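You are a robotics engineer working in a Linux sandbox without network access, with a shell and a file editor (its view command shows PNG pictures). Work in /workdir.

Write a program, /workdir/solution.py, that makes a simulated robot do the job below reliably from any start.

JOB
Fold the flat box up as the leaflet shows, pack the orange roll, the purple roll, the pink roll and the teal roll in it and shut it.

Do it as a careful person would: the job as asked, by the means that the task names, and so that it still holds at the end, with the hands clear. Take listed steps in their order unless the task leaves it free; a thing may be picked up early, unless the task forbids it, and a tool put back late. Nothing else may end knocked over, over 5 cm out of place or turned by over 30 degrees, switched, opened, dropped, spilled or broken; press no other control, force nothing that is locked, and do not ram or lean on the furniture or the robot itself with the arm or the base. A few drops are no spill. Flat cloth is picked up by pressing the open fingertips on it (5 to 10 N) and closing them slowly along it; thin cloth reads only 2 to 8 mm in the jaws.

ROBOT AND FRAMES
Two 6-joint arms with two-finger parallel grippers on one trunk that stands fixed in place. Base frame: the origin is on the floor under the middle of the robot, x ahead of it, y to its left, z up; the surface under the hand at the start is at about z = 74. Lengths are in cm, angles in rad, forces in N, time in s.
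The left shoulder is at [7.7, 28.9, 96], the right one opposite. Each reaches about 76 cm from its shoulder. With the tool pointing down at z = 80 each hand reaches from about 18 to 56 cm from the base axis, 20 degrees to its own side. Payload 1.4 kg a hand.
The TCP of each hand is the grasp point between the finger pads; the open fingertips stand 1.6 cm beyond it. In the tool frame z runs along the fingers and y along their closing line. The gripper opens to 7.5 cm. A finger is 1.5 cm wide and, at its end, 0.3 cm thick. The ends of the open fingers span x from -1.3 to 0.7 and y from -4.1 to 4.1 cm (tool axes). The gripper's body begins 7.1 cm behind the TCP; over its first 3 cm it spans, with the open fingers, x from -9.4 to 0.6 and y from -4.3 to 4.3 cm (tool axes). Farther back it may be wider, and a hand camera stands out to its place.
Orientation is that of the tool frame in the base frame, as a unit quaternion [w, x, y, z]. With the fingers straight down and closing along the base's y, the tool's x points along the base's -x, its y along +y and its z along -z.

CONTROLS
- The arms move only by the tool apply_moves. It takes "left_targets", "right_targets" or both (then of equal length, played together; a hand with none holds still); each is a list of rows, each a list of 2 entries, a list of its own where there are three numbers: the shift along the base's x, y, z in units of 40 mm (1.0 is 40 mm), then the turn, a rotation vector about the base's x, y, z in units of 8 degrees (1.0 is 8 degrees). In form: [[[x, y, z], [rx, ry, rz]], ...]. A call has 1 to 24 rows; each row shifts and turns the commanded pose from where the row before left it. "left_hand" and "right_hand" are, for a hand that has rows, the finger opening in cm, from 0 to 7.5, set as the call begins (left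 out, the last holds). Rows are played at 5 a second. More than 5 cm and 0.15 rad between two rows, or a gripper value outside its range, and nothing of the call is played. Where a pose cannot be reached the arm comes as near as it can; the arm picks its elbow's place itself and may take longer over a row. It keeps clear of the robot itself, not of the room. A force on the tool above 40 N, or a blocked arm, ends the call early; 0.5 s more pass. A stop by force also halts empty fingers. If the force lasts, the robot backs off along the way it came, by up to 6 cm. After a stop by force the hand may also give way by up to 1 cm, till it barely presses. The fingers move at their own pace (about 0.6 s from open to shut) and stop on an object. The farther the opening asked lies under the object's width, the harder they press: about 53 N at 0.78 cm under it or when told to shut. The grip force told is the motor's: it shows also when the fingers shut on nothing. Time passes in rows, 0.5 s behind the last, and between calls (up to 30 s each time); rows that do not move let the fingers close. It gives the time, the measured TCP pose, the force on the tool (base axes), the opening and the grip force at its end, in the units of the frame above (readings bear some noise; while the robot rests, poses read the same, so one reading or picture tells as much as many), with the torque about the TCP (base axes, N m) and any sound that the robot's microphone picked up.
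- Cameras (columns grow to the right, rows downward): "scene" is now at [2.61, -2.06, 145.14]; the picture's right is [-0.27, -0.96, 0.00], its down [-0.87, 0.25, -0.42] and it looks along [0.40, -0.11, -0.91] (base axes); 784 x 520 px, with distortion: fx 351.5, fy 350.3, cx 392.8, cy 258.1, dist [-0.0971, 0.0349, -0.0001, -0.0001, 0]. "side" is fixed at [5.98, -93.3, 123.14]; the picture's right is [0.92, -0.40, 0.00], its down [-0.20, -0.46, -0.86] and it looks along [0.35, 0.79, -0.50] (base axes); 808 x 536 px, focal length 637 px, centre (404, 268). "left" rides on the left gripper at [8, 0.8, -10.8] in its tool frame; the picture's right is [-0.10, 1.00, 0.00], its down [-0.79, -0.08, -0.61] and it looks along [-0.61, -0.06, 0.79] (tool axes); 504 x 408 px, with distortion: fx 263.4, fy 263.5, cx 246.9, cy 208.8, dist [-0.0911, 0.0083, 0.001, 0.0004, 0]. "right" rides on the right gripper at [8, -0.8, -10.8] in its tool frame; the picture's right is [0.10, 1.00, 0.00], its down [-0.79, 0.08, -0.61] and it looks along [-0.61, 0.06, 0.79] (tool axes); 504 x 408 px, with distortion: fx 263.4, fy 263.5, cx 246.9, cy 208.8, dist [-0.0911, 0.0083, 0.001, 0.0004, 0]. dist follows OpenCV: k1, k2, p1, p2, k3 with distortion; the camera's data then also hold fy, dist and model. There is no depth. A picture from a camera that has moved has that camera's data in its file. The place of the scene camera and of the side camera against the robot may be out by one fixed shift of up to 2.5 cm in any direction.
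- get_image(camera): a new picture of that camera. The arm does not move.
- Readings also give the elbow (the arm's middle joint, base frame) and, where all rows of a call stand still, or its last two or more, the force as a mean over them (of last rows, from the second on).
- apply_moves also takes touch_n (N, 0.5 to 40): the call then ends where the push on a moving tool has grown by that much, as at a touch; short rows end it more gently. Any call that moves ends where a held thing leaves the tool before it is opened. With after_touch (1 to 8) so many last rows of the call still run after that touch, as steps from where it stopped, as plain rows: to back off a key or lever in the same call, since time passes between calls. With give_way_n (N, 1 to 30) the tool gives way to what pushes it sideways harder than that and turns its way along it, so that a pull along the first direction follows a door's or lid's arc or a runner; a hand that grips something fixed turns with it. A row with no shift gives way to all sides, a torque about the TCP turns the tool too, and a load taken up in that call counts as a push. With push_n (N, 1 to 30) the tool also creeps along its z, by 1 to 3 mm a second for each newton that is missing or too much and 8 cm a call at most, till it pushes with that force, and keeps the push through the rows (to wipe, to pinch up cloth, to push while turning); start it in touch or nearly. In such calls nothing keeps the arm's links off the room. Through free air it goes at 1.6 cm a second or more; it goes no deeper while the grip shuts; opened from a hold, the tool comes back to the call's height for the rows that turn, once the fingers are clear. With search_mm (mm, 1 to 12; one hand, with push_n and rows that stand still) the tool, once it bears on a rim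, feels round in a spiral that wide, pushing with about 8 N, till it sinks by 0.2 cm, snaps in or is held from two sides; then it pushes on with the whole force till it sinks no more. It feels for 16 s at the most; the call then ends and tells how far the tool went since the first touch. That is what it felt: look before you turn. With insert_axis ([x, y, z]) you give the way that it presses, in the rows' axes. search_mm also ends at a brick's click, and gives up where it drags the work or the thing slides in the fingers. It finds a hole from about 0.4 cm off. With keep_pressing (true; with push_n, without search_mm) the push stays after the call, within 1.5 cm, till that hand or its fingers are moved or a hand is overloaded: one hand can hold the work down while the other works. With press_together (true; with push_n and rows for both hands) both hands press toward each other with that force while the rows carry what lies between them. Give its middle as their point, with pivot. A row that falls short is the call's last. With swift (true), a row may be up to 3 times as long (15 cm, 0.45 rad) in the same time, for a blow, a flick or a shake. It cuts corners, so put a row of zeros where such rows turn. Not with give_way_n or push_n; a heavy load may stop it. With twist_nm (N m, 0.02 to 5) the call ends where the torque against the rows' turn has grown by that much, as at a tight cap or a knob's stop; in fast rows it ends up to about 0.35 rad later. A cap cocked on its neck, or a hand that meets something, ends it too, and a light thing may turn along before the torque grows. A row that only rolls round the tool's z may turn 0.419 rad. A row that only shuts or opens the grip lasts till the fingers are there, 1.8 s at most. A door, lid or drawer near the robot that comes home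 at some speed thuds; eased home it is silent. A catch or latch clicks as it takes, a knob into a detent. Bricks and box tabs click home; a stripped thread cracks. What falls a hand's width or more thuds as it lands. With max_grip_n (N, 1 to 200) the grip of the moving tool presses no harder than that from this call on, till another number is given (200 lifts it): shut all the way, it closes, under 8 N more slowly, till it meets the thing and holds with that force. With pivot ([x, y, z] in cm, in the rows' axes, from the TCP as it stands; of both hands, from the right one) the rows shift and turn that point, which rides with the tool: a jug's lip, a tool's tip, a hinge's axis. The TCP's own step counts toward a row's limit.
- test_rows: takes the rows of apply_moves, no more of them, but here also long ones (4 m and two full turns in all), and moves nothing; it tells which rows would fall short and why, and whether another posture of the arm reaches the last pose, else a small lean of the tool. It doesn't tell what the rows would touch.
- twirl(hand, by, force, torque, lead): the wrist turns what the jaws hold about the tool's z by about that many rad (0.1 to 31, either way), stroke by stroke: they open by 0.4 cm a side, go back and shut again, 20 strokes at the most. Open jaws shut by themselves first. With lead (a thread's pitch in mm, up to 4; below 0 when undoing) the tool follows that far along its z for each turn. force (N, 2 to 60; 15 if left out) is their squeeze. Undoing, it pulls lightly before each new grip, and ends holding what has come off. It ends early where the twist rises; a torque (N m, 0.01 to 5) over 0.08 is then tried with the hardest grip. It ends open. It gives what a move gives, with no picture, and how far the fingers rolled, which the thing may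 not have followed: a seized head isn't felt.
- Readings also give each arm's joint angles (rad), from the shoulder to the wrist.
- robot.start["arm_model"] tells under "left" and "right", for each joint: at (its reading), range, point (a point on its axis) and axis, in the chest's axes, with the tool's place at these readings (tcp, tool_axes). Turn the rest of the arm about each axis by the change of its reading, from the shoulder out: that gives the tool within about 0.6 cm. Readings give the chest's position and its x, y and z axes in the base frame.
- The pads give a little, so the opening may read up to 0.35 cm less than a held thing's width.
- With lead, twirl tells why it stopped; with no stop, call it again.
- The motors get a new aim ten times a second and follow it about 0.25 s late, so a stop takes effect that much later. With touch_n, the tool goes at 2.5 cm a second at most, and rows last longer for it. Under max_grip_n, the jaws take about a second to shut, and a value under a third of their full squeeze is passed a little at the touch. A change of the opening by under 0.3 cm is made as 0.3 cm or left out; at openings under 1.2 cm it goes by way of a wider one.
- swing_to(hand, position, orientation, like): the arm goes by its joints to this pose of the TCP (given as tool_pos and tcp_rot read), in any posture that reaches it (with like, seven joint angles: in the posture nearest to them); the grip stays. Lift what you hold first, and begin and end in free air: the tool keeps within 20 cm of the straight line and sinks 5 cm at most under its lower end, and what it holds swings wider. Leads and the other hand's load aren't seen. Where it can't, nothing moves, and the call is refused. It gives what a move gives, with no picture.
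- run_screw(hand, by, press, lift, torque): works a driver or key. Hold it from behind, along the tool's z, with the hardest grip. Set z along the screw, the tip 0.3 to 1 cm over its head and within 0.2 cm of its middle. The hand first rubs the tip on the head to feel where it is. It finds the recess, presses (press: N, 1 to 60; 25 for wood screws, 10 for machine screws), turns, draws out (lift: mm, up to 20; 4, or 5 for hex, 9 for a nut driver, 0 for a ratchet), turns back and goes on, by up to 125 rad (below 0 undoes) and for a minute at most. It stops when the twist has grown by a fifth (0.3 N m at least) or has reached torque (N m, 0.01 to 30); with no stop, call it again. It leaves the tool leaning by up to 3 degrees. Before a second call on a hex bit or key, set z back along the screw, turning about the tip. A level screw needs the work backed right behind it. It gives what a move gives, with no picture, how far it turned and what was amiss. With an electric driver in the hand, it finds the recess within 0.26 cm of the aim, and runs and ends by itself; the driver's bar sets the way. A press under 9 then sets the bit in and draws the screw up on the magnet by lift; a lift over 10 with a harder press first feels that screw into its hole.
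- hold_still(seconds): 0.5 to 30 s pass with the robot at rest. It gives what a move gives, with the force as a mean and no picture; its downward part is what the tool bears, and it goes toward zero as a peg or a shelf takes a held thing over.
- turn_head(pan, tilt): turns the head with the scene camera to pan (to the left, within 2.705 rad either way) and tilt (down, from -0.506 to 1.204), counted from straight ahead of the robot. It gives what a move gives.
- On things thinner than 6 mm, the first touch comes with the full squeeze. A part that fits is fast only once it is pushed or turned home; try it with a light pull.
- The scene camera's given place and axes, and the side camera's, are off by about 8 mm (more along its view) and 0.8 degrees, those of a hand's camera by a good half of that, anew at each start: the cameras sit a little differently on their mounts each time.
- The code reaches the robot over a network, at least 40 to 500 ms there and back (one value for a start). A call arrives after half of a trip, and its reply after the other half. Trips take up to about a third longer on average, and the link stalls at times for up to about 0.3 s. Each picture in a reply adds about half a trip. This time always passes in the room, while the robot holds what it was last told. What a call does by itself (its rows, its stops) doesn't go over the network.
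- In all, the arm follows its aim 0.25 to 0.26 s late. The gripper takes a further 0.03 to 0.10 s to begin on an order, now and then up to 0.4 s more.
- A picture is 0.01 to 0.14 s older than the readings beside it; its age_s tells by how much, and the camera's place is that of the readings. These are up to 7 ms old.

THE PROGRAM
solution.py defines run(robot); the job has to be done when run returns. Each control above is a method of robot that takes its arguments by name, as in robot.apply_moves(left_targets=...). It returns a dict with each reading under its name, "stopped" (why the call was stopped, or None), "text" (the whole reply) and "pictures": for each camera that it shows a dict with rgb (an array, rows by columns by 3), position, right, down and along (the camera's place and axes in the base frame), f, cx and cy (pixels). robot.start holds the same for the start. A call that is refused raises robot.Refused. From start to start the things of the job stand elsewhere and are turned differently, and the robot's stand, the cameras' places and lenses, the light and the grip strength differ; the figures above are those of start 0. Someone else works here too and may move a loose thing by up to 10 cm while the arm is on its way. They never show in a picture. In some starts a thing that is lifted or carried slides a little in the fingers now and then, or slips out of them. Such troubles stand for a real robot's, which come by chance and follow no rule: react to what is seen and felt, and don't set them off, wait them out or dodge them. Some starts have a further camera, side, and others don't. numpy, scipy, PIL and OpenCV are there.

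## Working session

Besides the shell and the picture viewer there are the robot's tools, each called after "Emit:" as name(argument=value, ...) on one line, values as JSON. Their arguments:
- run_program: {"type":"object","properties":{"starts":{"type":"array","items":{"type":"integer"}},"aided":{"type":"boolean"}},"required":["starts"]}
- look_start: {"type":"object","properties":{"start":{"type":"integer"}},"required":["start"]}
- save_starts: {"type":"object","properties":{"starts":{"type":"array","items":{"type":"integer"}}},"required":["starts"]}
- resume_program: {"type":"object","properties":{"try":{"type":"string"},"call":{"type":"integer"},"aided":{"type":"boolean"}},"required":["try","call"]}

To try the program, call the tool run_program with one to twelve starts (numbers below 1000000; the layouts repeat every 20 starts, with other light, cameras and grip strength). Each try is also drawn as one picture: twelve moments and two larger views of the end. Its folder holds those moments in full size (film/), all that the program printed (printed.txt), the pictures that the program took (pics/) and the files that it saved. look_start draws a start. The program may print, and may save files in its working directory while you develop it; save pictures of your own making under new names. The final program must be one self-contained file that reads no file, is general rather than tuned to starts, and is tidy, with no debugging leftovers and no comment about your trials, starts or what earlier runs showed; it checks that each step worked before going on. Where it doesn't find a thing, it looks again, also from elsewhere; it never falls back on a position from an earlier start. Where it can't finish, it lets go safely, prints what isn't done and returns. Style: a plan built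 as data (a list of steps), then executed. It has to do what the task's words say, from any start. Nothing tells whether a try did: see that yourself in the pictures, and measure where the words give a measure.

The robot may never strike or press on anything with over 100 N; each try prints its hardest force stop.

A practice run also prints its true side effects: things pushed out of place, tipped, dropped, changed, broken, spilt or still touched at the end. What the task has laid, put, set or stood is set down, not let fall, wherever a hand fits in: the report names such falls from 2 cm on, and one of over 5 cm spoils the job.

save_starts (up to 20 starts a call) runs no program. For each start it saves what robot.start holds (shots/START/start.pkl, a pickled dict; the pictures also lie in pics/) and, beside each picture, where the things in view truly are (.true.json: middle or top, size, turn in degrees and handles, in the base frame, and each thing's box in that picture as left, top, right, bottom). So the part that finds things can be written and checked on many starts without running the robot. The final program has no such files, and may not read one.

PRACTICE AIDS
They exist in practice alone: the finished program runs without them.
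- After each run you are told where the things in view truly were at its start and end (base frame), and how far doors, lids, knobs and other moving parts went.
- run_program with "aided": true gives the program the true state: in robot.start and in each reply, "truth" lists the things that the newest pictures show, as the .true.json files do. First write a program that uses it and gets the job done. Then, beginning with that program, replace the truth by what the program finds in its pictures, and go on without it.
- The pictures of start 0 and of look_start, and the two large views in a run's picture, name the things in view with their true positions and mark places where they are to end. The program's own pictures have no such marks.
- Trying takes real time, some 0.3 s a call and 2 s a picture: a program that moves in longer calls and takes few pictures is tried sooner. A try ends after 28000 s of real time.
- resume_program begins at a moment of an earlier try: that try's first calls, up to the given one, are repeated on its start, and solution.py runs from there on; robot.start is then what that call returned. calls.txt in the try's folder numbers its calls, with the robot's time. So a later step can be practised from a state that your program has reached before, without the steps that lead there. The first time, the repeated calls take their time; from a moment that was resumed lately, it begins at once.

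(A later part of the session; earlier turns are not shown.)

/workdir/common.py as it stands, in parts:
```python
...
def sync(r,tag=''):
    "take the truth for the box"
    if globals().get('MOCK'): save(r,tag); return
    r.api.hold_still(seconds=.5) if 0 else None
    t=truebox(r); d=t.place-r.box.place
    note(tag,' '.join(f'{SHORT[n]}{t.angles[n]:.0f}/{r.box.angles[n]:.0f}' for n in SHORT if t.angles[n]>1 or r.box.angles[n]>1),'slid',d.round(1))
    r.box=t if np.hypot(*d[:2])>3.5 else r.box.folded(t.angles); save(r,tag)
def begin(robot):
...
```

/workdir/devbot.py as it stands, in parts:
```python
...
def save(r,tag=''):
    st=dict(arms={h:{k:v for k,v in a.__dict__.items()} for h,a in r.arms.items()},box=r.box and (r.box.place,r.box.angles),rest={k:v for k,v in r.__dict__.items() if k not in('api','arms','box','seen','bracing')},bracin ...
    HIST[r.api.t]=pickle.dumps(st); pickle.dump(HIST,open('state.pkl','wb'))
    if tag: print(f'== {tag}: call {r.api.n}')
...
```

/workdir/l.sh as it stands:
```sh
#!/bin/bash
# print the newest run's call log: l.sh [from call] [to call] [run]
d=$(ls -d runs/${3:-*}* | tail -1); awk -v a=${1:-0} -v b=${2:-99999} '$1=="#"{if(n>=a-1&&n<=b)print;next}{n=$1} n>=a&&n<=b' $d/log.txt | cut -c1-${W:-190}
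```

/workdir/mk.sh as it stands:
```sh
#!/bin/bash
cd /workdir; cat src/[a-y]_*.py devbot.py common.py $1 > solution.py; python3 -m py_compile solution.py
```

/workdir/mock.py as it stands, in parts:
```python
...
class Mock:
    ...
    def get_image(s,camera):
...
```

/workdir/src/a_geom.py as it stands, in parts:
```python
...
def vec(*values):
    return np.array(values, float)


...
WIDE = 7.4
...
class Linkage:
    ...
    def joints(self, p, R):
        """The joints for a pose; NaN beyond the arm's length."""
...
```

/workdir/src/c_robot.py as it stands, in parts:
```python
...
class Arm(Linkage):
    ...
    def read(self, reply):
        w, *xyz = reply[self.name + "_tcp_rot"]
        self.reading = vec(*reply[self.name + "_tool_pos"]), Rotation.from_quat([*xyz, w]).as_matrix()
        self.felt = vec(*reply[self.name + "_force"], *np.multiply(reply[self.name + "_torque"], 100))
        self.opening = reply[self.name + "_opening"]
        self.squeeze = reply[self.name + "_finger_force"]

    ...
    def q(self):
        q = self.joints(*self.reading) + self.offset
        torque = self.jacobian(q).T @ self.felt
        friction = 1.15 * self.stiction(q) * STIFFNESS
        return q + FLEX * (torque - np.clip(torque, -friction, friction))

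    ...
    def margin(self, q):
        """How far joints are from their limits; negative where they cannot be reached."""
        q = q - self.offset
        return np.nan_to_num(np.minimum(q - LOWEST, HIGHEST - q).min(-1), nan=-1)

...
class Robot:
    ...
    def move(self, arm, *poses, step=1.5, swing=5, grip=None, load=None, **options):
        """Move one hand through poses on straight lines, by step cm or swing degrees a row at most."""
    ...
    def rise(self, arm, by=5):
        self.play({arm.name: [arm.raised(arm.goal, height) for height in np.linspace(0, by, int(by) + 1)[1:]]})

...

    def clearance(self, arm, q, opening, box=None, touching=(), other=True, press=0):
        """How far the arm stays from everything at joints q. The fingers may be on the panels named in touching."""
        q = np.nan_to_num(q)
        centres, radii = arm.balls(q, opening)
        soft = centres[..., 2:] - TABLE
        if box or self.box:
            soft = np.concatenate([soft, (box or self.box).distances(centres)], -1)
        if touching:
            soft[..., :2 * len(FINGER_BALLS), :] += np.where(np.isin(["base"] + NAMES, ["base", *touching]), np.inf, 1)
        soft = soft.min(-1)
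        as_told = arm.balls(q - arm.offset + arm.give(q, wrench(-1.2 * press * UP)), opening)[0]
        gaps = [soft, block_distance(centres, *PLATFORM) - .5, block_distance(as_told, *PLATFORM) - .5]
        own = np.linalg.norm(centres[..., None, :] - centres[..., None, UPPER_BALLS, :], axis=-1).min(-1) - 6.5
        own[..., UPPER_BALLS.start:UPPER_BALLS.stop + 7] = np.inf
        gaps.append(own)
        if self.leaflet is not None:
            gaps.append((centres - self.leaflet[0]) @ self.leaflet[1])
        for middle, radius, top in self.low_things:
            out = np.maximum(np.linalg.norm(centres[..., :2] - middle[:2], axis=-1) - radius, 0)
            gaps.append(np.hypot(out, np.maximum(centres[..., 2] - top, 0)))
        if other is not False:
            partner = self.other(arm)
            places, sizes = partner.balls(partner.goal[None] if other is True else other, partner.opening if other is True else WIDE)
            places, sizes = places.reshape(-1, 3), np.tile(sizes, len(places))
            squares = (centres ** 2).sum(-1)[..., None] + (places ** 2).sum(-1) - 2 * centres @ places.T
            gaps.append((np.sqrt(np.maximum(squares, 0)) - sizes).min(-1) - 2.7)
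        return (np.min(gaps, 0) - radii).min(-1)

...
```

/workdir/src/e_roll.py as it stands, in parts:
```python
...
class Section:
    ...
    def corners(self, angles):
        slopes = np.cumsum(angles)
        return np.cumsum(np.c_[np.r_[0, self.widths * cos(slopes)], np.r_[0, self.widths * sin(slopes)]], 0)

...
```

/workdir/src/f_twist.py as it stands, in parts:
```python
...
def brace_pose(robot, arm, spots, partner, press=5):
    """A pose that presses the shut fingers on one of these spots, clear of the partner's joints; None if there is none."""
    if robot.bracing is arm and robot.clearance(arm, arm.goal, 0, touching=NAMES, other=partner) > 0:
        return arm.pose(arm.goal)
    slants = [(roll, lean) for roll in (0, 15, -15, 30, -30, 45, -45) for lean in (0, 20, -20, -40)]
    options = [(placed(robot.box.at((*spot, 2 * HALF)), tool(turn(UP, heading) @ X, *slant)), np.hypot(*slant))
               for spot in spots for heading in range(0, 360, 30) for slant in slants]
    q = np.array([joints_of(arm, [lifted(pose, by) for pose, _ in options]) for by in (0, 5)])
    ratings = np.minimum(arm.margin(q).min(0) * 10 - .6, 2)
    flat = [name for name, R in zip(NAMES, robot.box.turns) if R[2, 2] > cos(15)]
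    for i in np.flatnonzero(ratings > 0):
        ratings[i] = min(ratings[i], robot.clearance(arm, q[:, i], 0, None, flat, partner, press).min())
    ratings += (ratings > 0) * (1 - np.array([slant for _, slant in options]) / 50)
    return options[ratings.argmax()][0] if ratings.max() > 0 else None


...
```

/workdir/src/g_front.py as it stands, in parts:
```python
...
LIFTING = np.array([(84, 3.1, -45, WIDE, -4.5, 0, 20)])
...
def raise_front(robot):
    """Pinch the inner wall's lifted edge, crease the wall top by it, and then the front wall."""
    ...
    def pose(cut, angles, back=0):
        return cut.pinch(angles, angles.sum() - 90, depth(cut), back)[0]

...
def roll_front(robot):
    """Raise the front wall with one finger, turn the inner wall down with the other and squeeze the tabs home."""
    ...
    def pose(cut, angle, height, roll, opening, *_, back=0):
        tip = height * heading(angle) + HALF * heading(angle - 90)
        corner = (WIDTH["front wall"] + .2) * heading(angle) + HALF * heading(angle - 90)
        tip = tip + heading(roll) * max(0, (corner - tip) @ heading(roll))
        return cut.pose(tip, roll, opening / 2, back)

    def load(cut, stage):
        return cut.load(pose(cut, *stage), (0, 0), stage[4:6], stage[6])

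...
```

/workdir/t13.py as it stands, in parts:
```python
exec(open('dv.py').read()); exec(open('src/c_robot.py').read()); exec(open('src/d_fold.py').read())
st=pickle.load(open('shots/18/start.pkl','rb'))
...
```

```bash
cd /workdir && cat src/g_front.py devbot.py common.py e30.py mock.py; ./l.sh 452 482 070
```

```text
# ---------------------------------------------------------------- rolling the front wall over the ears

FRONT = ["front wall", "wall top", "inner wall"]

# The outer finger holds the front wall while the inner one comes over it. Each row: the wall's angle, how far up it
# the outer fingertip is, the hand's roll, its opening, and the force (out, up) and the torque that it exerts.
LIFTING = np.array([(84, 3.1, -45, WIDE, -4.5, 0, 20)])
ROLLING = np.array([(85, 3.1, -50, 6.4, -3, 0, 12), (85, 3.1, -50, 5.5, -3, 0, 12), (85, 3.1, -50, 4.7, -3, 0, 12),
                    (86, 3.1, -50, 4.0, -3, 0, 12), (87, 3.1, -46, 3.4, -3, -1, 12), (88, 3.1, -34, 3.1, -2.5, -2, 12),
                    (88, 3.1, -22, 3.1, -2, -3, 12), (88, 3.1, -10, 3.1, -1.5, -4, 12), (88, 3.0, 0, 3.1, -1, -5, 12),
                    (88, 2.4, 0, 3.1, 0, -6, 8), (88, 2.1, 0, 2.5, 0, -6, 8)])


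def hold_base(robot, arm, poses):
    """Press the base down with the other hand, out of the way of these poses."""
    holder = robot.other(arm)
    holds = (brace_pose(robot, holder, [(x, y) for x in (0, -3, 3)], joints_of(arm, poses), 20) for y in (0, -2, -4, -6))
    brace(robot, holder, next((hold for hold in holds if hold is not None), None), 20, .15 * robot.box.R[:, 1])


def raise_front(robot):
    """Pinch the inner wall's lifted edge, crease the wall top by it, and then the front wall."""
    closed = vec(6, 47, 12)

    def depth(cut):
        return min(2.2, (cut.edge(cut.rests)[1] + HALF) / cos(25), (cut.widths[-1] - .6) * sin(cut.rests.sum() + 25))

    def pose(cut, angles, back=0):
        return cut.pinch(angles, angles.sum() - 90, depth(cut), back)[0]

    def curled(roll):
        return vec(9, roll + 71, 10)

    def rate(cut):
        rolls = np.arange(10, 41, 5)
        poses = [cut.pinch(cut.rests, -25, depth(cut), back)[0] for back in (6, 0)] + [pose(cut, vec(52, 48, 0))]
        cut.most = rolls[np.minimum.accumulate(cut.room(poses + [pose(cut, curled(roll)) for roll in rolls], 4, 0, NAMES))[3:] > 0].max(initial=0)
        return cut.most and cut.most + 40 * (cut.arm.name == "left") - abs(cut.lean) / 3 - abs(cut.along)

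    cut = choose(sections(robot, FRONT, leans=range(-30, 31, 10)), rate, "raise the front wall")
    arm, deep, over, lifted_wall = cut.arm, depth(cut), curled(cut.most), vec(52, 48, 0)
    note("raise", arm.name, cut.along, cut.lean, cut.flip, cut.most, round(deep, 1))
    hold_base(robot, arm, [pose(cut, closed, 7), pose(cut, over), pose(cut, lifted_wall), pose(cut, lifted_wall, 5)])
    take_edge(robot, cut, -25, deep, closed, 0)

    def bend(angles, force, twist):
        goal = cut.pinch(angles, angles.sum() - 90, deep)[0]
        robot.move(arm, goal, step=.5, swing=5, load=cut.load(goal, cut.corners(angles)[1], force, twist), wait=2)

    for angles in np.linspace(closed, over, 6):
        bend(angles, (-5, -1.5), 20)
    eased = vec(12, 60, 3)
    bend(eased, (0, 3), 5)
    for angles in np.linspace(eased, lifted_wall, 4)[1:]:
        bend(angles, 4.8 * heading(angles[0] + 90), 0)
    rests = np.maximum(cut.rests, springs_back_to(np.maximum(over, lifted_wall)))
    bend(rests, (0, 0), 0)
    robot.move(arm, grip=4, wait=3)
    robot.move(arm, cut.pinch(rests, rests.sum() - 90, deep, 5)[0], step=1.2)
    robot.box = robot.box.folded(dict(zip(FRONT, rests)))


def roll_front(robot):
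    """Raise the front wall with one finger, turn the inner wall down with the other and squeeze the tabs home."""
    rest = robot.box.angles["front wall"]

    def pose(cut, angle, height, roll, opening, *_, back=0):
        tip = height * heading(angle) + HALF * heading(angle - 90)
        corner = (WIDTH["front wall"] + .2) * heading(angle) + HALF * heading(angle - 90)
        tip = tip + heading(roll) * max(0, (corner - tip) @ heading(roll))
        return cut.pose(tip, roll, opening / 2, back)

    def load(cut, stage):
        return cut.load(pose(cut, *stage), (0, 0), stage[4:6], stage[6])

    start = np.r_[max(rest - 10, 10), LIFTING[0, 1:4], 0, 0, 0]
    stages = np.vstack([np.linspace(np.r_[rest, start[1:]], LIFTING[0], 4)[1:], ROLLING])
    stages[:3, 4:] = [(*(5.5 * heading(angle + 90) * (1, .5)), 20) for angle in stages[:3, 0]]

    def poses(cut):
        return [pose(cut, *start, back=6), pose(cut, *start)] + [pose(cut, *stage) for stage in stages]

    def rate(cut):
        room = cut.room(poses(cut), 5, 8, NAMES).min()
        return room if room < 0 else min(room, 1) + 3 * (cut.arm.name == "left") + 2 - abs(cut.lean) / 20 - abs(cut.along) / 5

    cut = choose(sections(robot, FRONT, leans=range(-30, 31, 10)), rate, "roll the front wall")
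    arm = cut.arm
    note("roll", arm.name, cut.along, cut.lean, cut.flip)
    hold_base(robot, arm, poses(cut)[::3] + poses(cut)[-1:])
    robot.travel(arm, poses(cut)[0], WIDE)
    robot.look(arm.name)
    cut.aim()
    robot.move(arm, poses(cut)[1], step=1, wait=1)
    robot.settle(arm, .25)
    more = np.zeros(7)
    for stage in stages:
        trace(stage, more[4])
        for _ in range(3):
            robot.move(arm, pose(cut, *stage), step=.5, swing=4, grip=stage[3], squeeze=200, load=load(cut, stage + more), wait=2)
            error = arm.tip_error() @ cut.out
            if abs(error) < .3 or stage[0] < 80:
                break
            more[[4, 6]] += np.clip(error, -1, 1) * vec(-1.5, 5)
        save(robot)
        if arm.tip_error()[2] > 1.5:
            robot.api.get_image(camera=arm.name)
            raise Failed("the inner wall is stuck")
    robot.move(arm, pose(cut, 90, 2.1, 0, 1), grip=0, squeeze=10, load=load(cut, vec(90, 1, 0, 1, 0, -5, 10)), wait=5)
    save(robot, "caged")
    for squeeze in (10, 16):
        for push, height in ((12, 1.6), (20, 1.2), (24, .7)):
            robot.move(arm, pose(cut, 90, height, 0, 1), step=.3, grip=0, squeeze=squeeze, load=load(cut, vec(90, 1, 0, 1, 0, -push, 10)), wait=2)
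    robot.move(arm, load=load(cut, vec(90, 1, 0, 1, 0, -12, 10)), wait=2)
    robot.move(arm, wait=3)
    robot.move(arm, grip=3, wait=3)
    robot.rise(arm, 6)
    robot.box = robot.box.folded(dict.fromkeys(FRONT + ["far side", "near side", "far front ear", "near front ear"], 90))

# ======== dev harness
import pickle,glob,sys,traceback
np.set_printoptions(precision=2,suppress=True,linewidth=200)
TRUE={'left side':'far side','right side':'near side','left front ear':'far front ear','right front ear':'near front ear','left back ear':'far back ear','right back ear':'near back ear','left lid wing':'far wing','right lid wing':'near wing','lid flap':'flap'}
class Api:
    def __init__(s,r): s.r=r; s.start=r.start; s.T={}; s.n=0; s.t=r.start['time_s']; s.see(r.start); s.ex=None; s.keys=set()
    def see(s,o):
        s.fresh=set()
        for t in o.get('truth') or []:
            n=t['name'].replace('flat box ',''); n=TRUE.get(n,n); s.T[n]=t; s.fresh.add(n)
    def __getattr__(s,name):
        def f(**k):
            s.k=k; o=getattr(s.r,name)(**k); s.n+=1; s.see(o); s.t=o.get('time_s',s.t); s.o=o
            if o.get('stopped'): print('STOP',s.n,o['stopped'][:110])
            ex=[l for l in o['text'].split('\n') if l.split(':')[0] not in o and l.strip()] if name=='apply_moves' else s.ex
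            if ex and ex!=s.ex: print('TEXT',s.n,[l[:200] for l in ex[:3]])
            s.ex=ex
            for key in o:
                if key not in s.start and key not in('stopped','text','truth') and 'stop' not in key and 'mean' not in key and 'allow' not in key and (key not in s.keys or 'reach' in key): s.keys.add(key); print('KEY',s.n,key,str(o[key])[:200])
            if o.get('sound'): print('SOUND',s.n,o['sound'])
            return o
        return f
HIST={}
def save(r,tag=''):
    st=dict(arms={h:{k:v for k,v in a.__dict__.items()} for h,a in r.arms.items()},box=r.box and (r.box.place,r.box.angles),rest={k:v for k,v in r.__dict__.items() if k not in('api','arms','box','seen','bracing')},bracing=r.bracing and r.bracing.name,n=r.api.n,T=r.api.T)
    HIST[r.api.t]=pickle.dumps(st); pickle.dump(HIST,open('state.pkl','wb'))
    if tag: print(f'== {tag}: call {r.api.n}')
def boot(robot):
    if robot.start['time_s']==0: r=Robot(Api(robot))
    else:
        r=Robot.__new__(Robot); r.api=Api(robot); r.arms={h:Arm.__new__(Arm) for h in HANDS}
        H=pickle.load(open(glob.glob(f'/workdir/runs/{RESUME}*/state.pkl')[0],'rb')); HIST.update({t:v for t,v in H.items() if t<=robot.start['time_s']+.7})
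        st=pickle.loads(HIST[max(HIST)]); assert abs(max(HIST)-robot.start['time_s'])<1.5,(max(HIST),robot.start['time_s'])
        for h,a in st['arms'].items(): r.arms[h].__dict__.update({'unsure':False,**a})
        r.box=st['box'] and Box(*st['box']); r.__dict__.update(st['rest']); r.bracing=r.arms.get(st.get('bracing')); r.api.n=st['n']; r.api.T={**st['T'],**r.api.T}
    globals()["CUR"]=r; return r
def truebox(r):
    T=r.api.T; b=T['flat box']
    return Box([*b['centre'][:2],(b['yaw']+360)%360-180],{n:T[n]['now'] if n in T else 0. for n in NAMES[1:]})
def say(r,tag,arm=None,parts=(),extra=''):
    T=r.api.T; out=f'{r.api.n} {tag}:'
    if arm:
        p,R=arm.now; g=arm.pose(arm.goal)
        out+=f' dp{((p-g[0])@r.box.R).round(1)} dr{(np.degrees(rotation_vector(R@g[1].T))@r.box.R).round(0)} F{(arm.felt[:3]@r.box.R).round(0)} o{arm.opening:.2f} g{arm.squeeze:.0f}'
    out+=' | '+' '.join(f"{n}={T[n]['now']:.0f}{'' if n in r.api.fresh else '*'}/{r.box.angles[n]:.0f}" for n in parts if n in T)
    if 'flat box' in T: b=truebox(r); out+=f" B{b.place[:2]}{b.place[2]:.0f}/{r.box.place.round(1)}"
    print(out,extra)
_bf=best_fit
def best_fit(view,box,prior,loose,ranges):
    if not globals().get('MOCK') and 'flat box' in CUR.api.T:
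        d={k:v for k,v in view.__dict__.items() if k not in('brown','light')}
        pickle.dump((d,box.place,box.angles,prior,loose,ranges,truebox(CUR).angles,CUR.api.fresh),open(f'look_{CUR.api.n:03d}.pkl','wb'))
    return _bf(view,box,prior,loose,ranges)
SHORT={'far side':'fs','near side':'ns','far front ear':'ffe','near front ear':'nfe','far back ear':'fbe','near back ear':'nbe','front wall':'fw','wall top':'wt','inner wall':'iw','back wall':'bw','lid':'lid','far wing':'fwg','near wing':'nwg','flap':'flap'}
_take=Robot.take; LAST={}
def V(v,d=1): return ','.join(f'{x:.{d}f}'.replace('-0.0','0.0') if d else str(int(round(x))) for x in v)
def take(r,reply):
    _take(r,reply); api=r.api; fr=[f for f in traceback.extract_stack()[:-1] if f.name not in('play','move','<module>')][-1]
    out=f'{api.n} {fr.name}:{fr.lineno}'; B=r.box.R if r.box else np.eye(3)
    for h,a in r.arms.items():
        if h+'_targets' in api.k or api.k.get('hand')==h:
            p,R=a.now; g=a.pose(a.goal)
            out+=f' {h[0].upper()}{len(api.k.get(h+"_targets",[]))} e{V((p+TIP*R[:,2]-g[0]-TIP*g[1][:,2])@B)} r{V(np.degrees(rotation_vector(R@g[1].T))@B,0)} F{V(a.felt[:3]@B,0)} T{V(a.felt[3:]@B,0)} o{a.opening:.1f}g{a.squeeze:.0f}'
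            d=np.linalg.norm(a.told[0]-a.reading[0])
            if d>6: out+=f' d{d:.0f}/{np.linalg.norm(rotation_vector(a.told[1]@a.reading[1].T)):.2f}/{np.abs(a.joints(*a.told)-a.joints(*a.reading)).max():.2f}'
    ch=[n for n in SHORT if n in api.T and abs(api.T[n]['now']-LAST.get(n,0))>.9]; LAST.update({n:api.T[n]['now'] for n in ch})
    out+=' | '+' '.join(f'{SHORT[n]}{LAST[n]:.0f}' for n in ch)
    if 'flat box' in api.T:
        b=truebox(r).place
        if np.abs((b-LAST.get('b',0))*[1,1,.3]).max()>.25: out+=' B'+V(b); LAST['b']=b
    open('log.txt','a').write(out+'\n'); return reply
Robot.take=take
def note(*a): print(*a); print('#',*a,file=open('log.txt','a'))
def snap(r,fit,name=None):
    view,box=fit.view,fit.box
    s=1.3; im=cv2.resize(view.rgb[:,:,::-1],None,fx=s,fy=s); P,N,O=card_edges(view,box)
    if len(P):
        off,ok=edge_offsets(view,P,N,3)
        for u,o,k in zip(view.project(P),off,ok): cv2.circle(im,tuple(int(v) for v in (u+.5)*s),1,(0,255,0) if k and abs(o)<1.5 else (0,0,255),-1)
    cv2.imwrite(f'fit_{r.api.n:03d}{name or ""}.png',im)
def trace(*a): print('#',*a,file=open('log.txt','a'))
def probe(r,arm):
    "hand pose against the box, seen by its own camera"
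    if globals().get('MOCK'): return
    view=r.view(arm.name); box=r.box.folded(truebox(r).angles)
    fit=_bf(view,box,np.diag(vec(.8,.8,.5,.04,.04,.04)**2),{},{}); snap(r,fit)
    p,R=arm.now; Q=fit.view.R@view.R.T; p=fit.view.eye+Q@(p-view.eye); R=Q@R
    tips=[(p+R@vec(0,s*arm.opening/2,TIP)-box.origin)@box.R for s in (1,-1)]
    trace('probe tips',V(tips[0],2),V(tips[1],2),'z',V(R[:,2]@box.R,2),'shift',V(fit.change[:3]@box.R),V(np.degrees(fit.change[3:])@box.R),f'{fit.agree}/{fit.count}')
def calibrate(r,arm,spots):
    for (x,y,z),head,roll,lean in spots:
        opts=[placed(r.box.at((x+dx,y+dy,z)),tool(turn(UP,head+dh)@Y,roll,lean+dl)) for dx in (0,-4,4) for dy in (0,5) for dh in (0,-25,25) for dl in (0,-15,-30,-45,15)]
        ok=[o for o in opts if merit(r,arm,[o])>1]
        r.travel(arm,ok[0],WIDE); f=r.look(arm.name,slid=0); snap(r,f)
        note('cal',arm.name,f'{np.degrees(arm.offset).round(1)} {f.change[:3]} {np.degrees(f.change[3:]).round(1)} {f.agree}/{f.count}')
def drag(r,arm,goal):
    a=r.box; b=Box(goal,a.angles); R=tool(Y)
    def P(box,h,z): return placed(box.at((0,0,z)),turn(UP,box.place[2]+h)@R)
    h=choose((0,30,-30,60,-60,90,-90),lambda h:merit(r,arm,[P(a,h,4),P(a,h,.3),P(b,h,.3)]),'drag')
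    r.travel(arm,P(a,h,3),WIDE); r.move(arm,P(a,h,.3),step=.5,load=wrench(-UP*5),wait=2)
    way=unit(b.origin-a.origin)
    r.move(arm,P(b,h,.3),step=.5,swing=2,load=wrench(-UP*5+way*2),wait=2)
    r.move(arm,load=wrench(-UP*2),wait=2); r.move(arm,P(b,h,9),step=1); r.box=b; r.look(arm.name,slid=1.5)
def sync(r,tag=''):
    "take the truth for the box"
    if globals().get('MOCK'): save(r,tag); return
    r.api.hold_still(seconds=.5) if 0 else None
    t=truebox(r); d=t.place-r.box.place
    note(tag,' '.join(f'{SHORT[n]}{t.angles[n]:.0f}/{r.box.angles[n]:.0f}' for n in SHORT if t.angles[n]>1 or r.box.angles[n]>1),'slid',d.round(1))
    r.box=t if np.hypot(*d[:2])>3.5 else r.box.folded(t.angles); save(r,tag)
def begin(robot):
    r=boot(robot); R=r.arms['right']; L=r.arms['left']
    if not r.box:
        r.box=truebox(r); r.doubt[:3,:3]=np.diag(vec(1,1,2)**2)
        r.leaflet=vec(r.api.T['label roll tray']['centre'][0]+17,0,74),vec(-.866,0,.5)
        r.low_things=[(vec(*t['centre']),3.5,76.8) for n,t in r.api.T.items() if n.endswith(' roll')]
        r.park(R)
        calibrate(r,L,[((0,6,14),-50,0,-15),((0,8,9),0,-20,0),((0,8,9),-110,15,-20)]); r.park(L)
        calibrate(r,R,[((2,0,16),0,0,0),((0,-4,8),90,15,0),((-2,-8,8),-60,-20,0),((0,-18,9),0,15,-20)])
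        drag(r,R,(38.5,-17,-5)); save(r,'dragged')
    return r,R,L
def passes(r,chain,want,lift=14,n=7,most=163):
    for i in range(n):
        a=sum(r.box.angles[c] for c in chain)
        if a>=want: return
        if a<lift: fold(r,chain)
        elif a<55: curl(r,chain)
        else: flatten(r,chain,most); most+=5
        sync(r,'pass')
    raise Failed(str(chain))
RESUME="068"
def run(robot):
    r,R,L=begin(robot)
    try:
        if r.box.angles['front wall']<12:
            raise_front(r); sync(r,'lifted')
    except Failed as e: print('FAILED',e)
"""Dry run without physics: renders the box that the program believes in. usage: mock.py start | mock.py run call"""
import sys,pickle,json,glob,os,copy,numpy as np,cv2
from scipy.spatial.transform import Rotation as Rt
G={'__name__':'sol'}; exec(compile(open('/workdir/solution.py').read(),'solution.py','exec'),G)
def frames():
    import types
    f=sys._getframe()
    while f: yield types.SimpleNamespace(name=f.f_code.co_name,f_locals=f.f_locals); f=f.f_back
class Mock:
    Refused=Exception
    def __init__(s,i):
        s.start=st=pickle.load(open(f'/workdir/shots/{i}/start.pkl','rb')); T={}
        for f in glob.glob(f'/workdir/shots/{i}/pics/*.true.json'):
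            for t in json.load(open(f))['things']: T[t['name']]=t
        st['truth']=list(T.values()); s.o={k:copy.deepcopy(v) for k,v in st.items() if k not in('pictures','truth','arm_model')}; s.o['text']=''
        s.P={h:(np.array(st[h+'_tool_pos']),Rt.from_quat(np.roll(st[h+'_tcp_rot'],-1)).as_matrix()) for h in('left','right')}
    def reply(s):
        r=G.get('CUR')
        for h,a in r.arms.items():
            p,R=a.pose(a.aim); s.P[h]=p,R; s.o[h+'_tool_pos']=list(p); s.o[h+'_tcp_rot']=list(np.roll(Rt.from_matrix(R).as_quat(),1)); s.o[h+'_force']=[0,0,8 if any(f.name=='land' and f.f_locals.get('height',1)<.1 for f in frames()) else 0]; s.o[h+'_torque']=[0,0,0]
        s.o['time_s']+=1; s.o['stopped']=None; return dict(s.o)
    def apply_moves(s,**k):
        for h in s.P:
            if h+'_hand' in k: assert h+'_targets' in k; s.o[h+'_opening']=next((f.f_locals['opening'] for f in frames() if 0),k[h+'_hand'])
            s.o[h+'_opening']=next((f.f_locals['opening']-.25 for f in frames() if f.name=='fold' and h+'_targets' in k and 'waits' in f.f_locals and not any(g.name=='lift_thumb' for g in frames())),s.o[h+'_opening'])
            assert len(k.get(h+'_targets',[]))<=24 and np.isfinite(np.array(k.get(h+'_targets',[0]))).all()
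        if os.environ.get('OFF'):
            for h,a in G['CUR'].arms.items():
                if h+'_targets' in k:
                    p,R=a.pose(a.aim); o=a.told[0]-p; l=getattr(s,h,o*0); setattr(s,h,o)
                    if np.linalg.norm(o)>3: print(G['CUR'].api.n+1,len(k[h+'_targets']),o.round(1),'%.1f d%.1f rot%.0f'%(np.linalg.norm(o),np.linalg.norm(o-l),np.degrees(np.linalg.norm(G['rotation_vector'](a.told[1]@R.T)))))
        return s.reply()
    def swing_to(s,**k): return s.reply()
    def hold_still(s,**k): return s.reply()
    def get_image(s,camera):
        r=G['CUR']; pic=dict(s.start['pictures'][camera])
        if camera in s.P:
            a=r.arms[camera]; p,R=a.pose(a.aim); C=R@a.camera[1]; pic.update(position=p+R@a.camera[0],right=C[:,0],down=C[:,1],along=C[:,2])
            if len(a.mounts)<5: a.mounts=[np.zeros(3)]*5
        v=G['View'](pic); W,H=v.size
        if camera in s.P: p,R=a.pose(a.aim+a.offset); v.eye,v.R=p+R@(a.camera[0]+np.median(a.mounts,0)),R@a.camera[1]
        im=np.full((H*2,W*2,3),120,'u1'); b=r.box; Q=[]
        for n,pn in G['PANELS'].items():
            o=np.array(pn[3]); o=np.concatenate([np.linspace(x,y,8)[:-1] for x,y in zip(o,np.roll(o,-1,0))]); F=[b.on(n,np.c_[o,o[:,0]*0+z]) for z in(.15,-.15)]
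            F.sort(key=lambda f:-np.linalg.norm(f.mean(0)-v.eye)); Q.append((n!='base',abs(b.angles.get(n,0))>5,-np.linalg.norm(F[0].mean(0)-v.eye),F))
        px=lambda P:np.int32(v.project(P)*2+1)
        for q in sorted(Q,key=lambda q:q[:3]):
            cv2.fillPoly(im,[px(q[3][0])],(50,45,40) if q[1] else (170,135,95)); cv2.fillPoly(im,[px(q[3][1])],(170,135,95))
            if not q[0]:
                for sl in G['SLOTS']: cv2.fillPoly(im,[px(b.on('base',np.c_[sl,[.15]*4]))],(60,60,60))
        pic['rgb']=cv2.resize(im,(int(W),int(H)),interpolation=cv2.INTER_AREA); return dict(pictures={camera:pic},text='',time_s=s.o['time_s'])
os.makedirs('/tmp/mock',exist_ok=True); os.chdir('/tmp/mock'); G['MOCK']=True
m=Mock(int(sys.argv[1]))
if len(sys.argv)>2:
    H=pickle.load(open(glob.glob(f'/workdir/runs/{G["RESUME"]}*/state.pkl')[0],'rb')); t=[t for t,v in H.items() if pickle.loads(v)['n']==int(sys.argv[2])][0]
    m.start['time_s']=m.o['time_s']=t; m.start['truth']=[]
G['run'](m)
452 travel:742 R12 e0.1,0.0,0.2 r0,0,0 F-5,0,0 T-5,-1,0 o3.2g0 | fs85 ns83 ffe74 nfe78 fbe79 nbe79 wt19 B38.9,-18.5,-6.0
453 land:669 R10 e0.1,0.0,0.1 r0,0,0 F1,-1,2 T-9,2,0 o0.0g20 | 
454 land:675 R2 e0.0,0.0,0.1 r0,0,0 F0,0,2 T-3,2,3 o0.0g20 | 
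455 land:675 R2 e0.0,0.0,0.1 r0,0,0 F0,1,2 T-6,8,1 o0.0g20 | 
456 land:675 R2 e0.0,0.0,0.2 r0,0,0 F1,0,2 T-9,-4,0 o0.0g20 | 
457 land:675 R2 e0.0,0.0,0.4 r0,0,0 F-1,1,3 T-6,-5,-6 o0.0g20 | fs84
458 land:675 R2 e-0.1,0.1,0.6 r0,0,0 F-1,0,4 T-7,-17,-3 o0.0g19 | fs83
459 land:675 R2 e-0.1,0.1,0.7 r0,0,0 F0,-1,5 T-2,-18,-2 o0.0g20 | 
460 land:675 R2 e0.1,0.2,0.8 r0,0,0 F-1,0,5 T-4,-15,-8 o0.0g20 | fs78
461 land:675 R2 e0.1,0.2,0.8 r1,0,0 F-1,0,4 T-5,-12,0 o0.0g20 | fs74
462 land:675 R2 e0.2,0.2,1.0 r1,0,0 F-1,0,6 T-7,-13,2 o0.0g20 | 
463 brace:1167 R3 e0.4,0.3,-0.1 r1,-1,0 F3,0,3 T3,-9,-4 o0.0g20 | 
464 brace:1167 R3 e0.4,0.4,0.0 r1,-1,0 F2,-1,10 T2,-7,-7 o0.0g20 | 
465 brace:1167 R3 e0.5,0.2,0.2 r1,-1,0 F2,-4,18 T4,-7,-2 o0.0g20 | 
466 travel:742 L21 e0.1,-0.1,0.0 r0,0,-1 F-1,0,1 T6,-1,0 o6.0g0 | 
468 take_edge:1071 L6 e0.4,0.0,0.1 r0,0,0 F-1,2,1 T1,5,-3 o3.2g0 | 
469 settle:665 L2 e0.4,-0.2,0.3 r0,-1,0 F3,-1,0 T5,3,-3 o3.2g0 | 
470 settle:665 L2 e0.0,0.0,-0.1 r0,0,0 F2,-1,0 T1,1,-2 o3.2g0 | 
471 land:669 L5 e-0.1,0.1,-0.1 r0,0,0 F-1,2,1 T4,2,-3 o3.2g0 | 
472 land:675 L2 e-0.1,0.1,0.1 r0,0,0 F-3,3,4 T7,2,-7 o3.2g0 | 
473 land:675 L2 e-0.1,0.1,0.2 r0,0,0 F-4,4,5 T10,8,-4 o3.2g0 | 
474 land:675 L2 e-0.1,0.1,0.4 r0,0,0 F-5,6,8 T18,7,0 o3.2g0 | 
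475 take_edge:1081 L5 e0.1,0.2,-0.4 r0,0,0 F0,1,-2 T-11,-2,-5 o1.3g4 | wt23 iw6
476 take_edge:1081 L4 e0.1,0.0,0.0 r0,0,-1 F-1,2,0 T-13,-2,-10 o0.5g7 | fw1 wt40 iw12
477 take_edge:1081 L4 e0.1,0.5,-0.5 r1,0,0 F-1,3,-1 T-12,-3,-6 o0.5g6 | fw4
478 bend:1292 L3 e0.1,0.0,-0.1 r0,0,0 F0,5,0 T7,8,9 o0.2g59 | wt47 iw14
479 bend:1292 L5 e-0.2,0.1,-0.2 r0,0,0 F-3,8,3 T0,19,21 o0.2g59 | fw6 wt56
480 bend:1292 L5 e-0.2,0.0,-0.1 r0,0,0 F-3,8,2 T5,-7,25 o0.2g59 | wt70 iw12
481 bend:1292 L5 e-0.2,-0.1,-0.2 r0,0,0 F-3,9,2 T8,-23,20 o0.2g59 | fw5 wt84 iw11
482 bend:1292 L5 e-0.2,-0.3,-0.1 r0,0,-1 F-3,10,2 T3,-15,14 o0.2g59 | wt98 iw10
```

```bash
cd /workdir && python3 - <<'E'
import re
def sub(f,a,b,n=1):
    s=open(f).read(); assert s.count(a)>=1,(f,a); open(f,'w').write(s.replace(a,b) if n==0 else s.replace(a,b,n))
sub('src/c_robot.py','touching=(), other=True, press=0):','touching=(), other=True, press=0, graze=1):')
sub('src/c_robot.py','["base", *touching]), np.inf, 1)','["base", *touching]), np.inf, graze)')
sub('src/f_twist.py','robot.clearance(arm, q[:, i], 0, None, flat, partner, press).min()','robot.clearance(arm, q[:, i], 0, None, flat, partner, press, -.5).min()')
sub('src/g_front.py','rolls = np.arange(10, 41, 5)','rolls = np.arange(10, 31, 5)')
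sub('src/g_front.py','''        robot.move(arm, goal, step=.5, swing=5, load=cut.load(goal, cut.corners(angles)[1], force, twist), wait=2)
''','''        if arm.margin(arm.joints(*goal)) > 0:
            robot.move(arm, goal, step=.5, swing=5, load=cut.load(goal, cut.corners(angles)[1], force, twist), wait=2)
''')
s=open('src/g_front.py').read()
a=s.index('LIFTING = '); b=s.index('def hold_base')
s=s[:a]+'''LIFTING = np.array([(84, 3.1, -58, WIDE, -4.5, 0, 20)])
ROLLING = np.array([(85, 3.1, -58, 5.5, -3, 0, 12), (86, 3.1, -58, 4.0, -3, 0, 12), (87, 3.1, -46, 3.4, -3, -1, 12),
                    (88, 3.1, -34, 3.1, -2.5, -2, 12), (88, 3.1, -22, 3.1, -2, -3, 12), (88, 3.1, -10, 3.1, -1.5, -4, 12),
                    (88, 3.0, 0, 3.1, -1, -5, 12), (88, 2.4, 0, 3.1, 0, -6, 8), (88, 2.1, 0, 2.5, 0, -6, 8),
                    (89, 1.5, 0, 2.0, 0, -6, 8), (90, 1.2, 0, 1.4, 0, -6, 8)])


'''+s[b:]
s=s.replace("start = np.r_[max(rest - 10, 10), LIFTING[0, 1:4], 0, 0, 0]","start = vec(max(rest - 10, 10), 3.1, -45, WIDE, 0, 0, 0)")
a=s.index('    robot.move(arm, pose(cut, 90, 2.1, 0, 1), grip=0'); b=s.index('    robot.move(arm, wait=3)\n    robot.move(arm, grip=3, wait=3)\n    robot.rise(arm, 6)')
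s=s[:a]+'''    save(robot, "caged")
    for squeeze in (25, 200):
        robot.move(arm, pose(cut, 90, 1.1, 0, 1), grip=0, squeeze=squeeze, load=load(cut, vec(90, 1, 0, 1, 0, -9, 10)), wait=5)
'''+s[b:]
open('src/g_front.py','w').write(s)
E
cat > e30.py <<'E'
RESUME="068"
def run(robot):
    r,R,L=begin(robot)
    try:
        if r.box.angles['front wall']<12:
            raise_front(r); sync(r,'lifted')
        roll_front(r); sync(r,'rolled'); r.api.get_image(camera='left')
    except Failed as e: print('FAILED',e)
E
./mk.sh e30.py && python3 mock.py 18 451
```

```text
raise left 0 -30 1 30 1.5
brace right [-0.  -6.   0.3] [ 0.4  0.7 -0.7]
== lifted: call 487
roll left 0 -10 1
== caged: call 504
== rolled: call 509
```

Emit:
resume_program(try="068_start18", call=451, aided=true)

```text
start 18: the program ran to its end; ended at 839 s after 74 calls; force stops 0; side effects: roll box is still touched; roll box front is still touched; roll box inner is still touched; roll box right back ear is still touched; picture: runs/071_start18/film.png
truly, at the start (base frame, cm): flat box middle [39.5, -10.4, 74.1], turned 173.0 degrees; orange roll middle [35.6, 22.7, 75.5], turned -141.0 degrees; flat box inside top [39.4, -10.5, 74.3], turned 173.0 degrees; purple roll middle [35.4, 14.1, 75.5], turned -106.0 degrees; pink roll middle [44.2, 22.6, 75.5], turned -71.0 degrees; teal roll middle [44.0, 14.0, 75.5], turned -36.0 degrees; flat box right side middle [29.4, -9.2, 74.1], turned to 0.0 degrees (shut 90.0, open 0.0); flat box right front ear middle [30.7, 1.5, 74.1], turned to 0.0 degrees (shut 90.0, open 0.0); label roll tray middle [39.8, 18.4, 74.6], turned -91.0 degrees; flat box right back ear middle [28.2, -19.7, 74.1], turned to 0.0 degrees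 (shut 90.0, open 0.0); flat box front wall middle [40.7, 0.2, 74.1], turned to -0.0 degrees (shut 90.0, open 0.0); flat box wall top middle [40.9, 2.5, 74.1], turned to 0.0 degrees (shut 90.0, open 0.0); flat box back wall middle [38.2, -20.9, 74.1], turned to -0.0 degrees (shut 90.0, open 0.0); flat box inner wall middle [41.2, 4.7, 74.1], turned to 0.0 degrees (shut 90.0, open 0.0); flat box right lid wing middle [27.9, -30.2, 74.1], turned to 0.0 degrees (shut 90.0, open 0.0); flat box left side middle [49.5, -11.5, 74.1], turned to 0.0 degrees (shut 90.0, open 0.0)
truly, at the end (base frame, cm): flat box middle [38.6, -18.6, 74.1], turned 173.0 degrees; orange roll middle [35.6, 22.7, 75.5], turned -141.0 degrees; flat box inside top [38.6, -18.8, 74.3], turned 173.0 degrees; purple roll middle [35.4, 14.1, 75.5], turned -106.0 degrees; pink roll middle [44.2, 22.6, 75.5], turned -71.0 degrees; teal roll middle [44.0, 14.0, 75.5], turned -36.0 degrees; flat box inner wall middle [40.2, -6.3, 76.9], turned to 1.9 degrees (shut 90.0, open 0.0); flat box wall top middle [40.2, -6.1, 74.7], turned to 89.7 degrees (shut 90.0, open 0.0); flat box front wall middle [40.0, -8.0, 74.2], turned to 2.3 degrees (shut 90.0, open 0.0); flat box back wall middle [37.3, -29.1, 74.2], turned to 0.0 degrees (shut 90.0, open 0.0); flat box right front ear middle [33.8, -9.1, 76.3], turned to 78.2 degrees (shut 90.0, open 0.0); flat box right back ear middle [31.4, -26.5, 76.3], turned to 79.8 degrees (shut 90.0, open 0.0); flat box left front ear middle [45.7, -10.5, 76.3], turned to 74.7 degrees (shut 90.0, open 0.0); flat box left back ear middle [43.6, -28.0, 76.3], turned to 79.2 degrees (shut 90.0, open 0.0); flat box right side middle [30.4, -17.5, 76.1], turned to 83.7 degrees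 (shut 90.0, open 0.0); flat box left side middle [46.9, -19.6, 76.1], turned to 85.3 degrees (shut 90.0, open 0.0)
truly, parts that move: flat box right side turns from 90 (shut) to 0 (open) degrees: 0 at the start, 0 to 85.2 on the way, 83.7 at the end; flat box right front ear turns from 90 (shut) to 0 (open) degrees: 0 at the start, 0 to 122 on the way, 78.2 at the end; flat box right back ear turns from 90 (shut) to 0 (open) degrees: 0 at the start, 0 to 79.8 on the way, 79.8 at the end; flat box front wall turns from 90 (shut) to 0 (open) degrees: -0 at the start, -0 to 86.2 on the way, 2.3 at the end; flat box wall top turns from 90 (shut) to 0 (open) degrees: 0 at the start, 0 to 106.1 on the way, 89.7 at the end; flat box back wall turns from 90 (shut) to 0 (open) degrees: -0 at the start, -0 to 0.1 on the way, 0 at the end; flat box inner wall turns from 90 (shut) to 0 (open) degrees: 0 at the start, -3.1 to 12.8 on the way, 1.9 at the end; flat box right lid wing turns from 90 (shut) to 0 (open) degrees: 0 at the start, 0 to 0.2 on the way, 0.2 at the end
raise left 0 -30 1 30 1.5
brace right [-0.  -6.   0.3] [ 0.4  0.7 -0.7]
KEY 467 taken 
STOP 475 stopped in row 5 (left hand): the held thing left the tool; the commanded pose is now the measured one
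lifted fs79/86 ns79/83 ffe75/75 nfe78/77 fbe79/79 nbe80/79 fw21/23 wt54/53 slid [-0.6 -1.4 -2.6]
== lifted: call 493
roll left 0 -10 1
STOP 523 stopped in row 3 (left hand): the arm was blocked; the commanded pose is now the measured one
FAILED stopped in row 3 (left hand): the arm was blocked; the commanded pose is now the measured one
```

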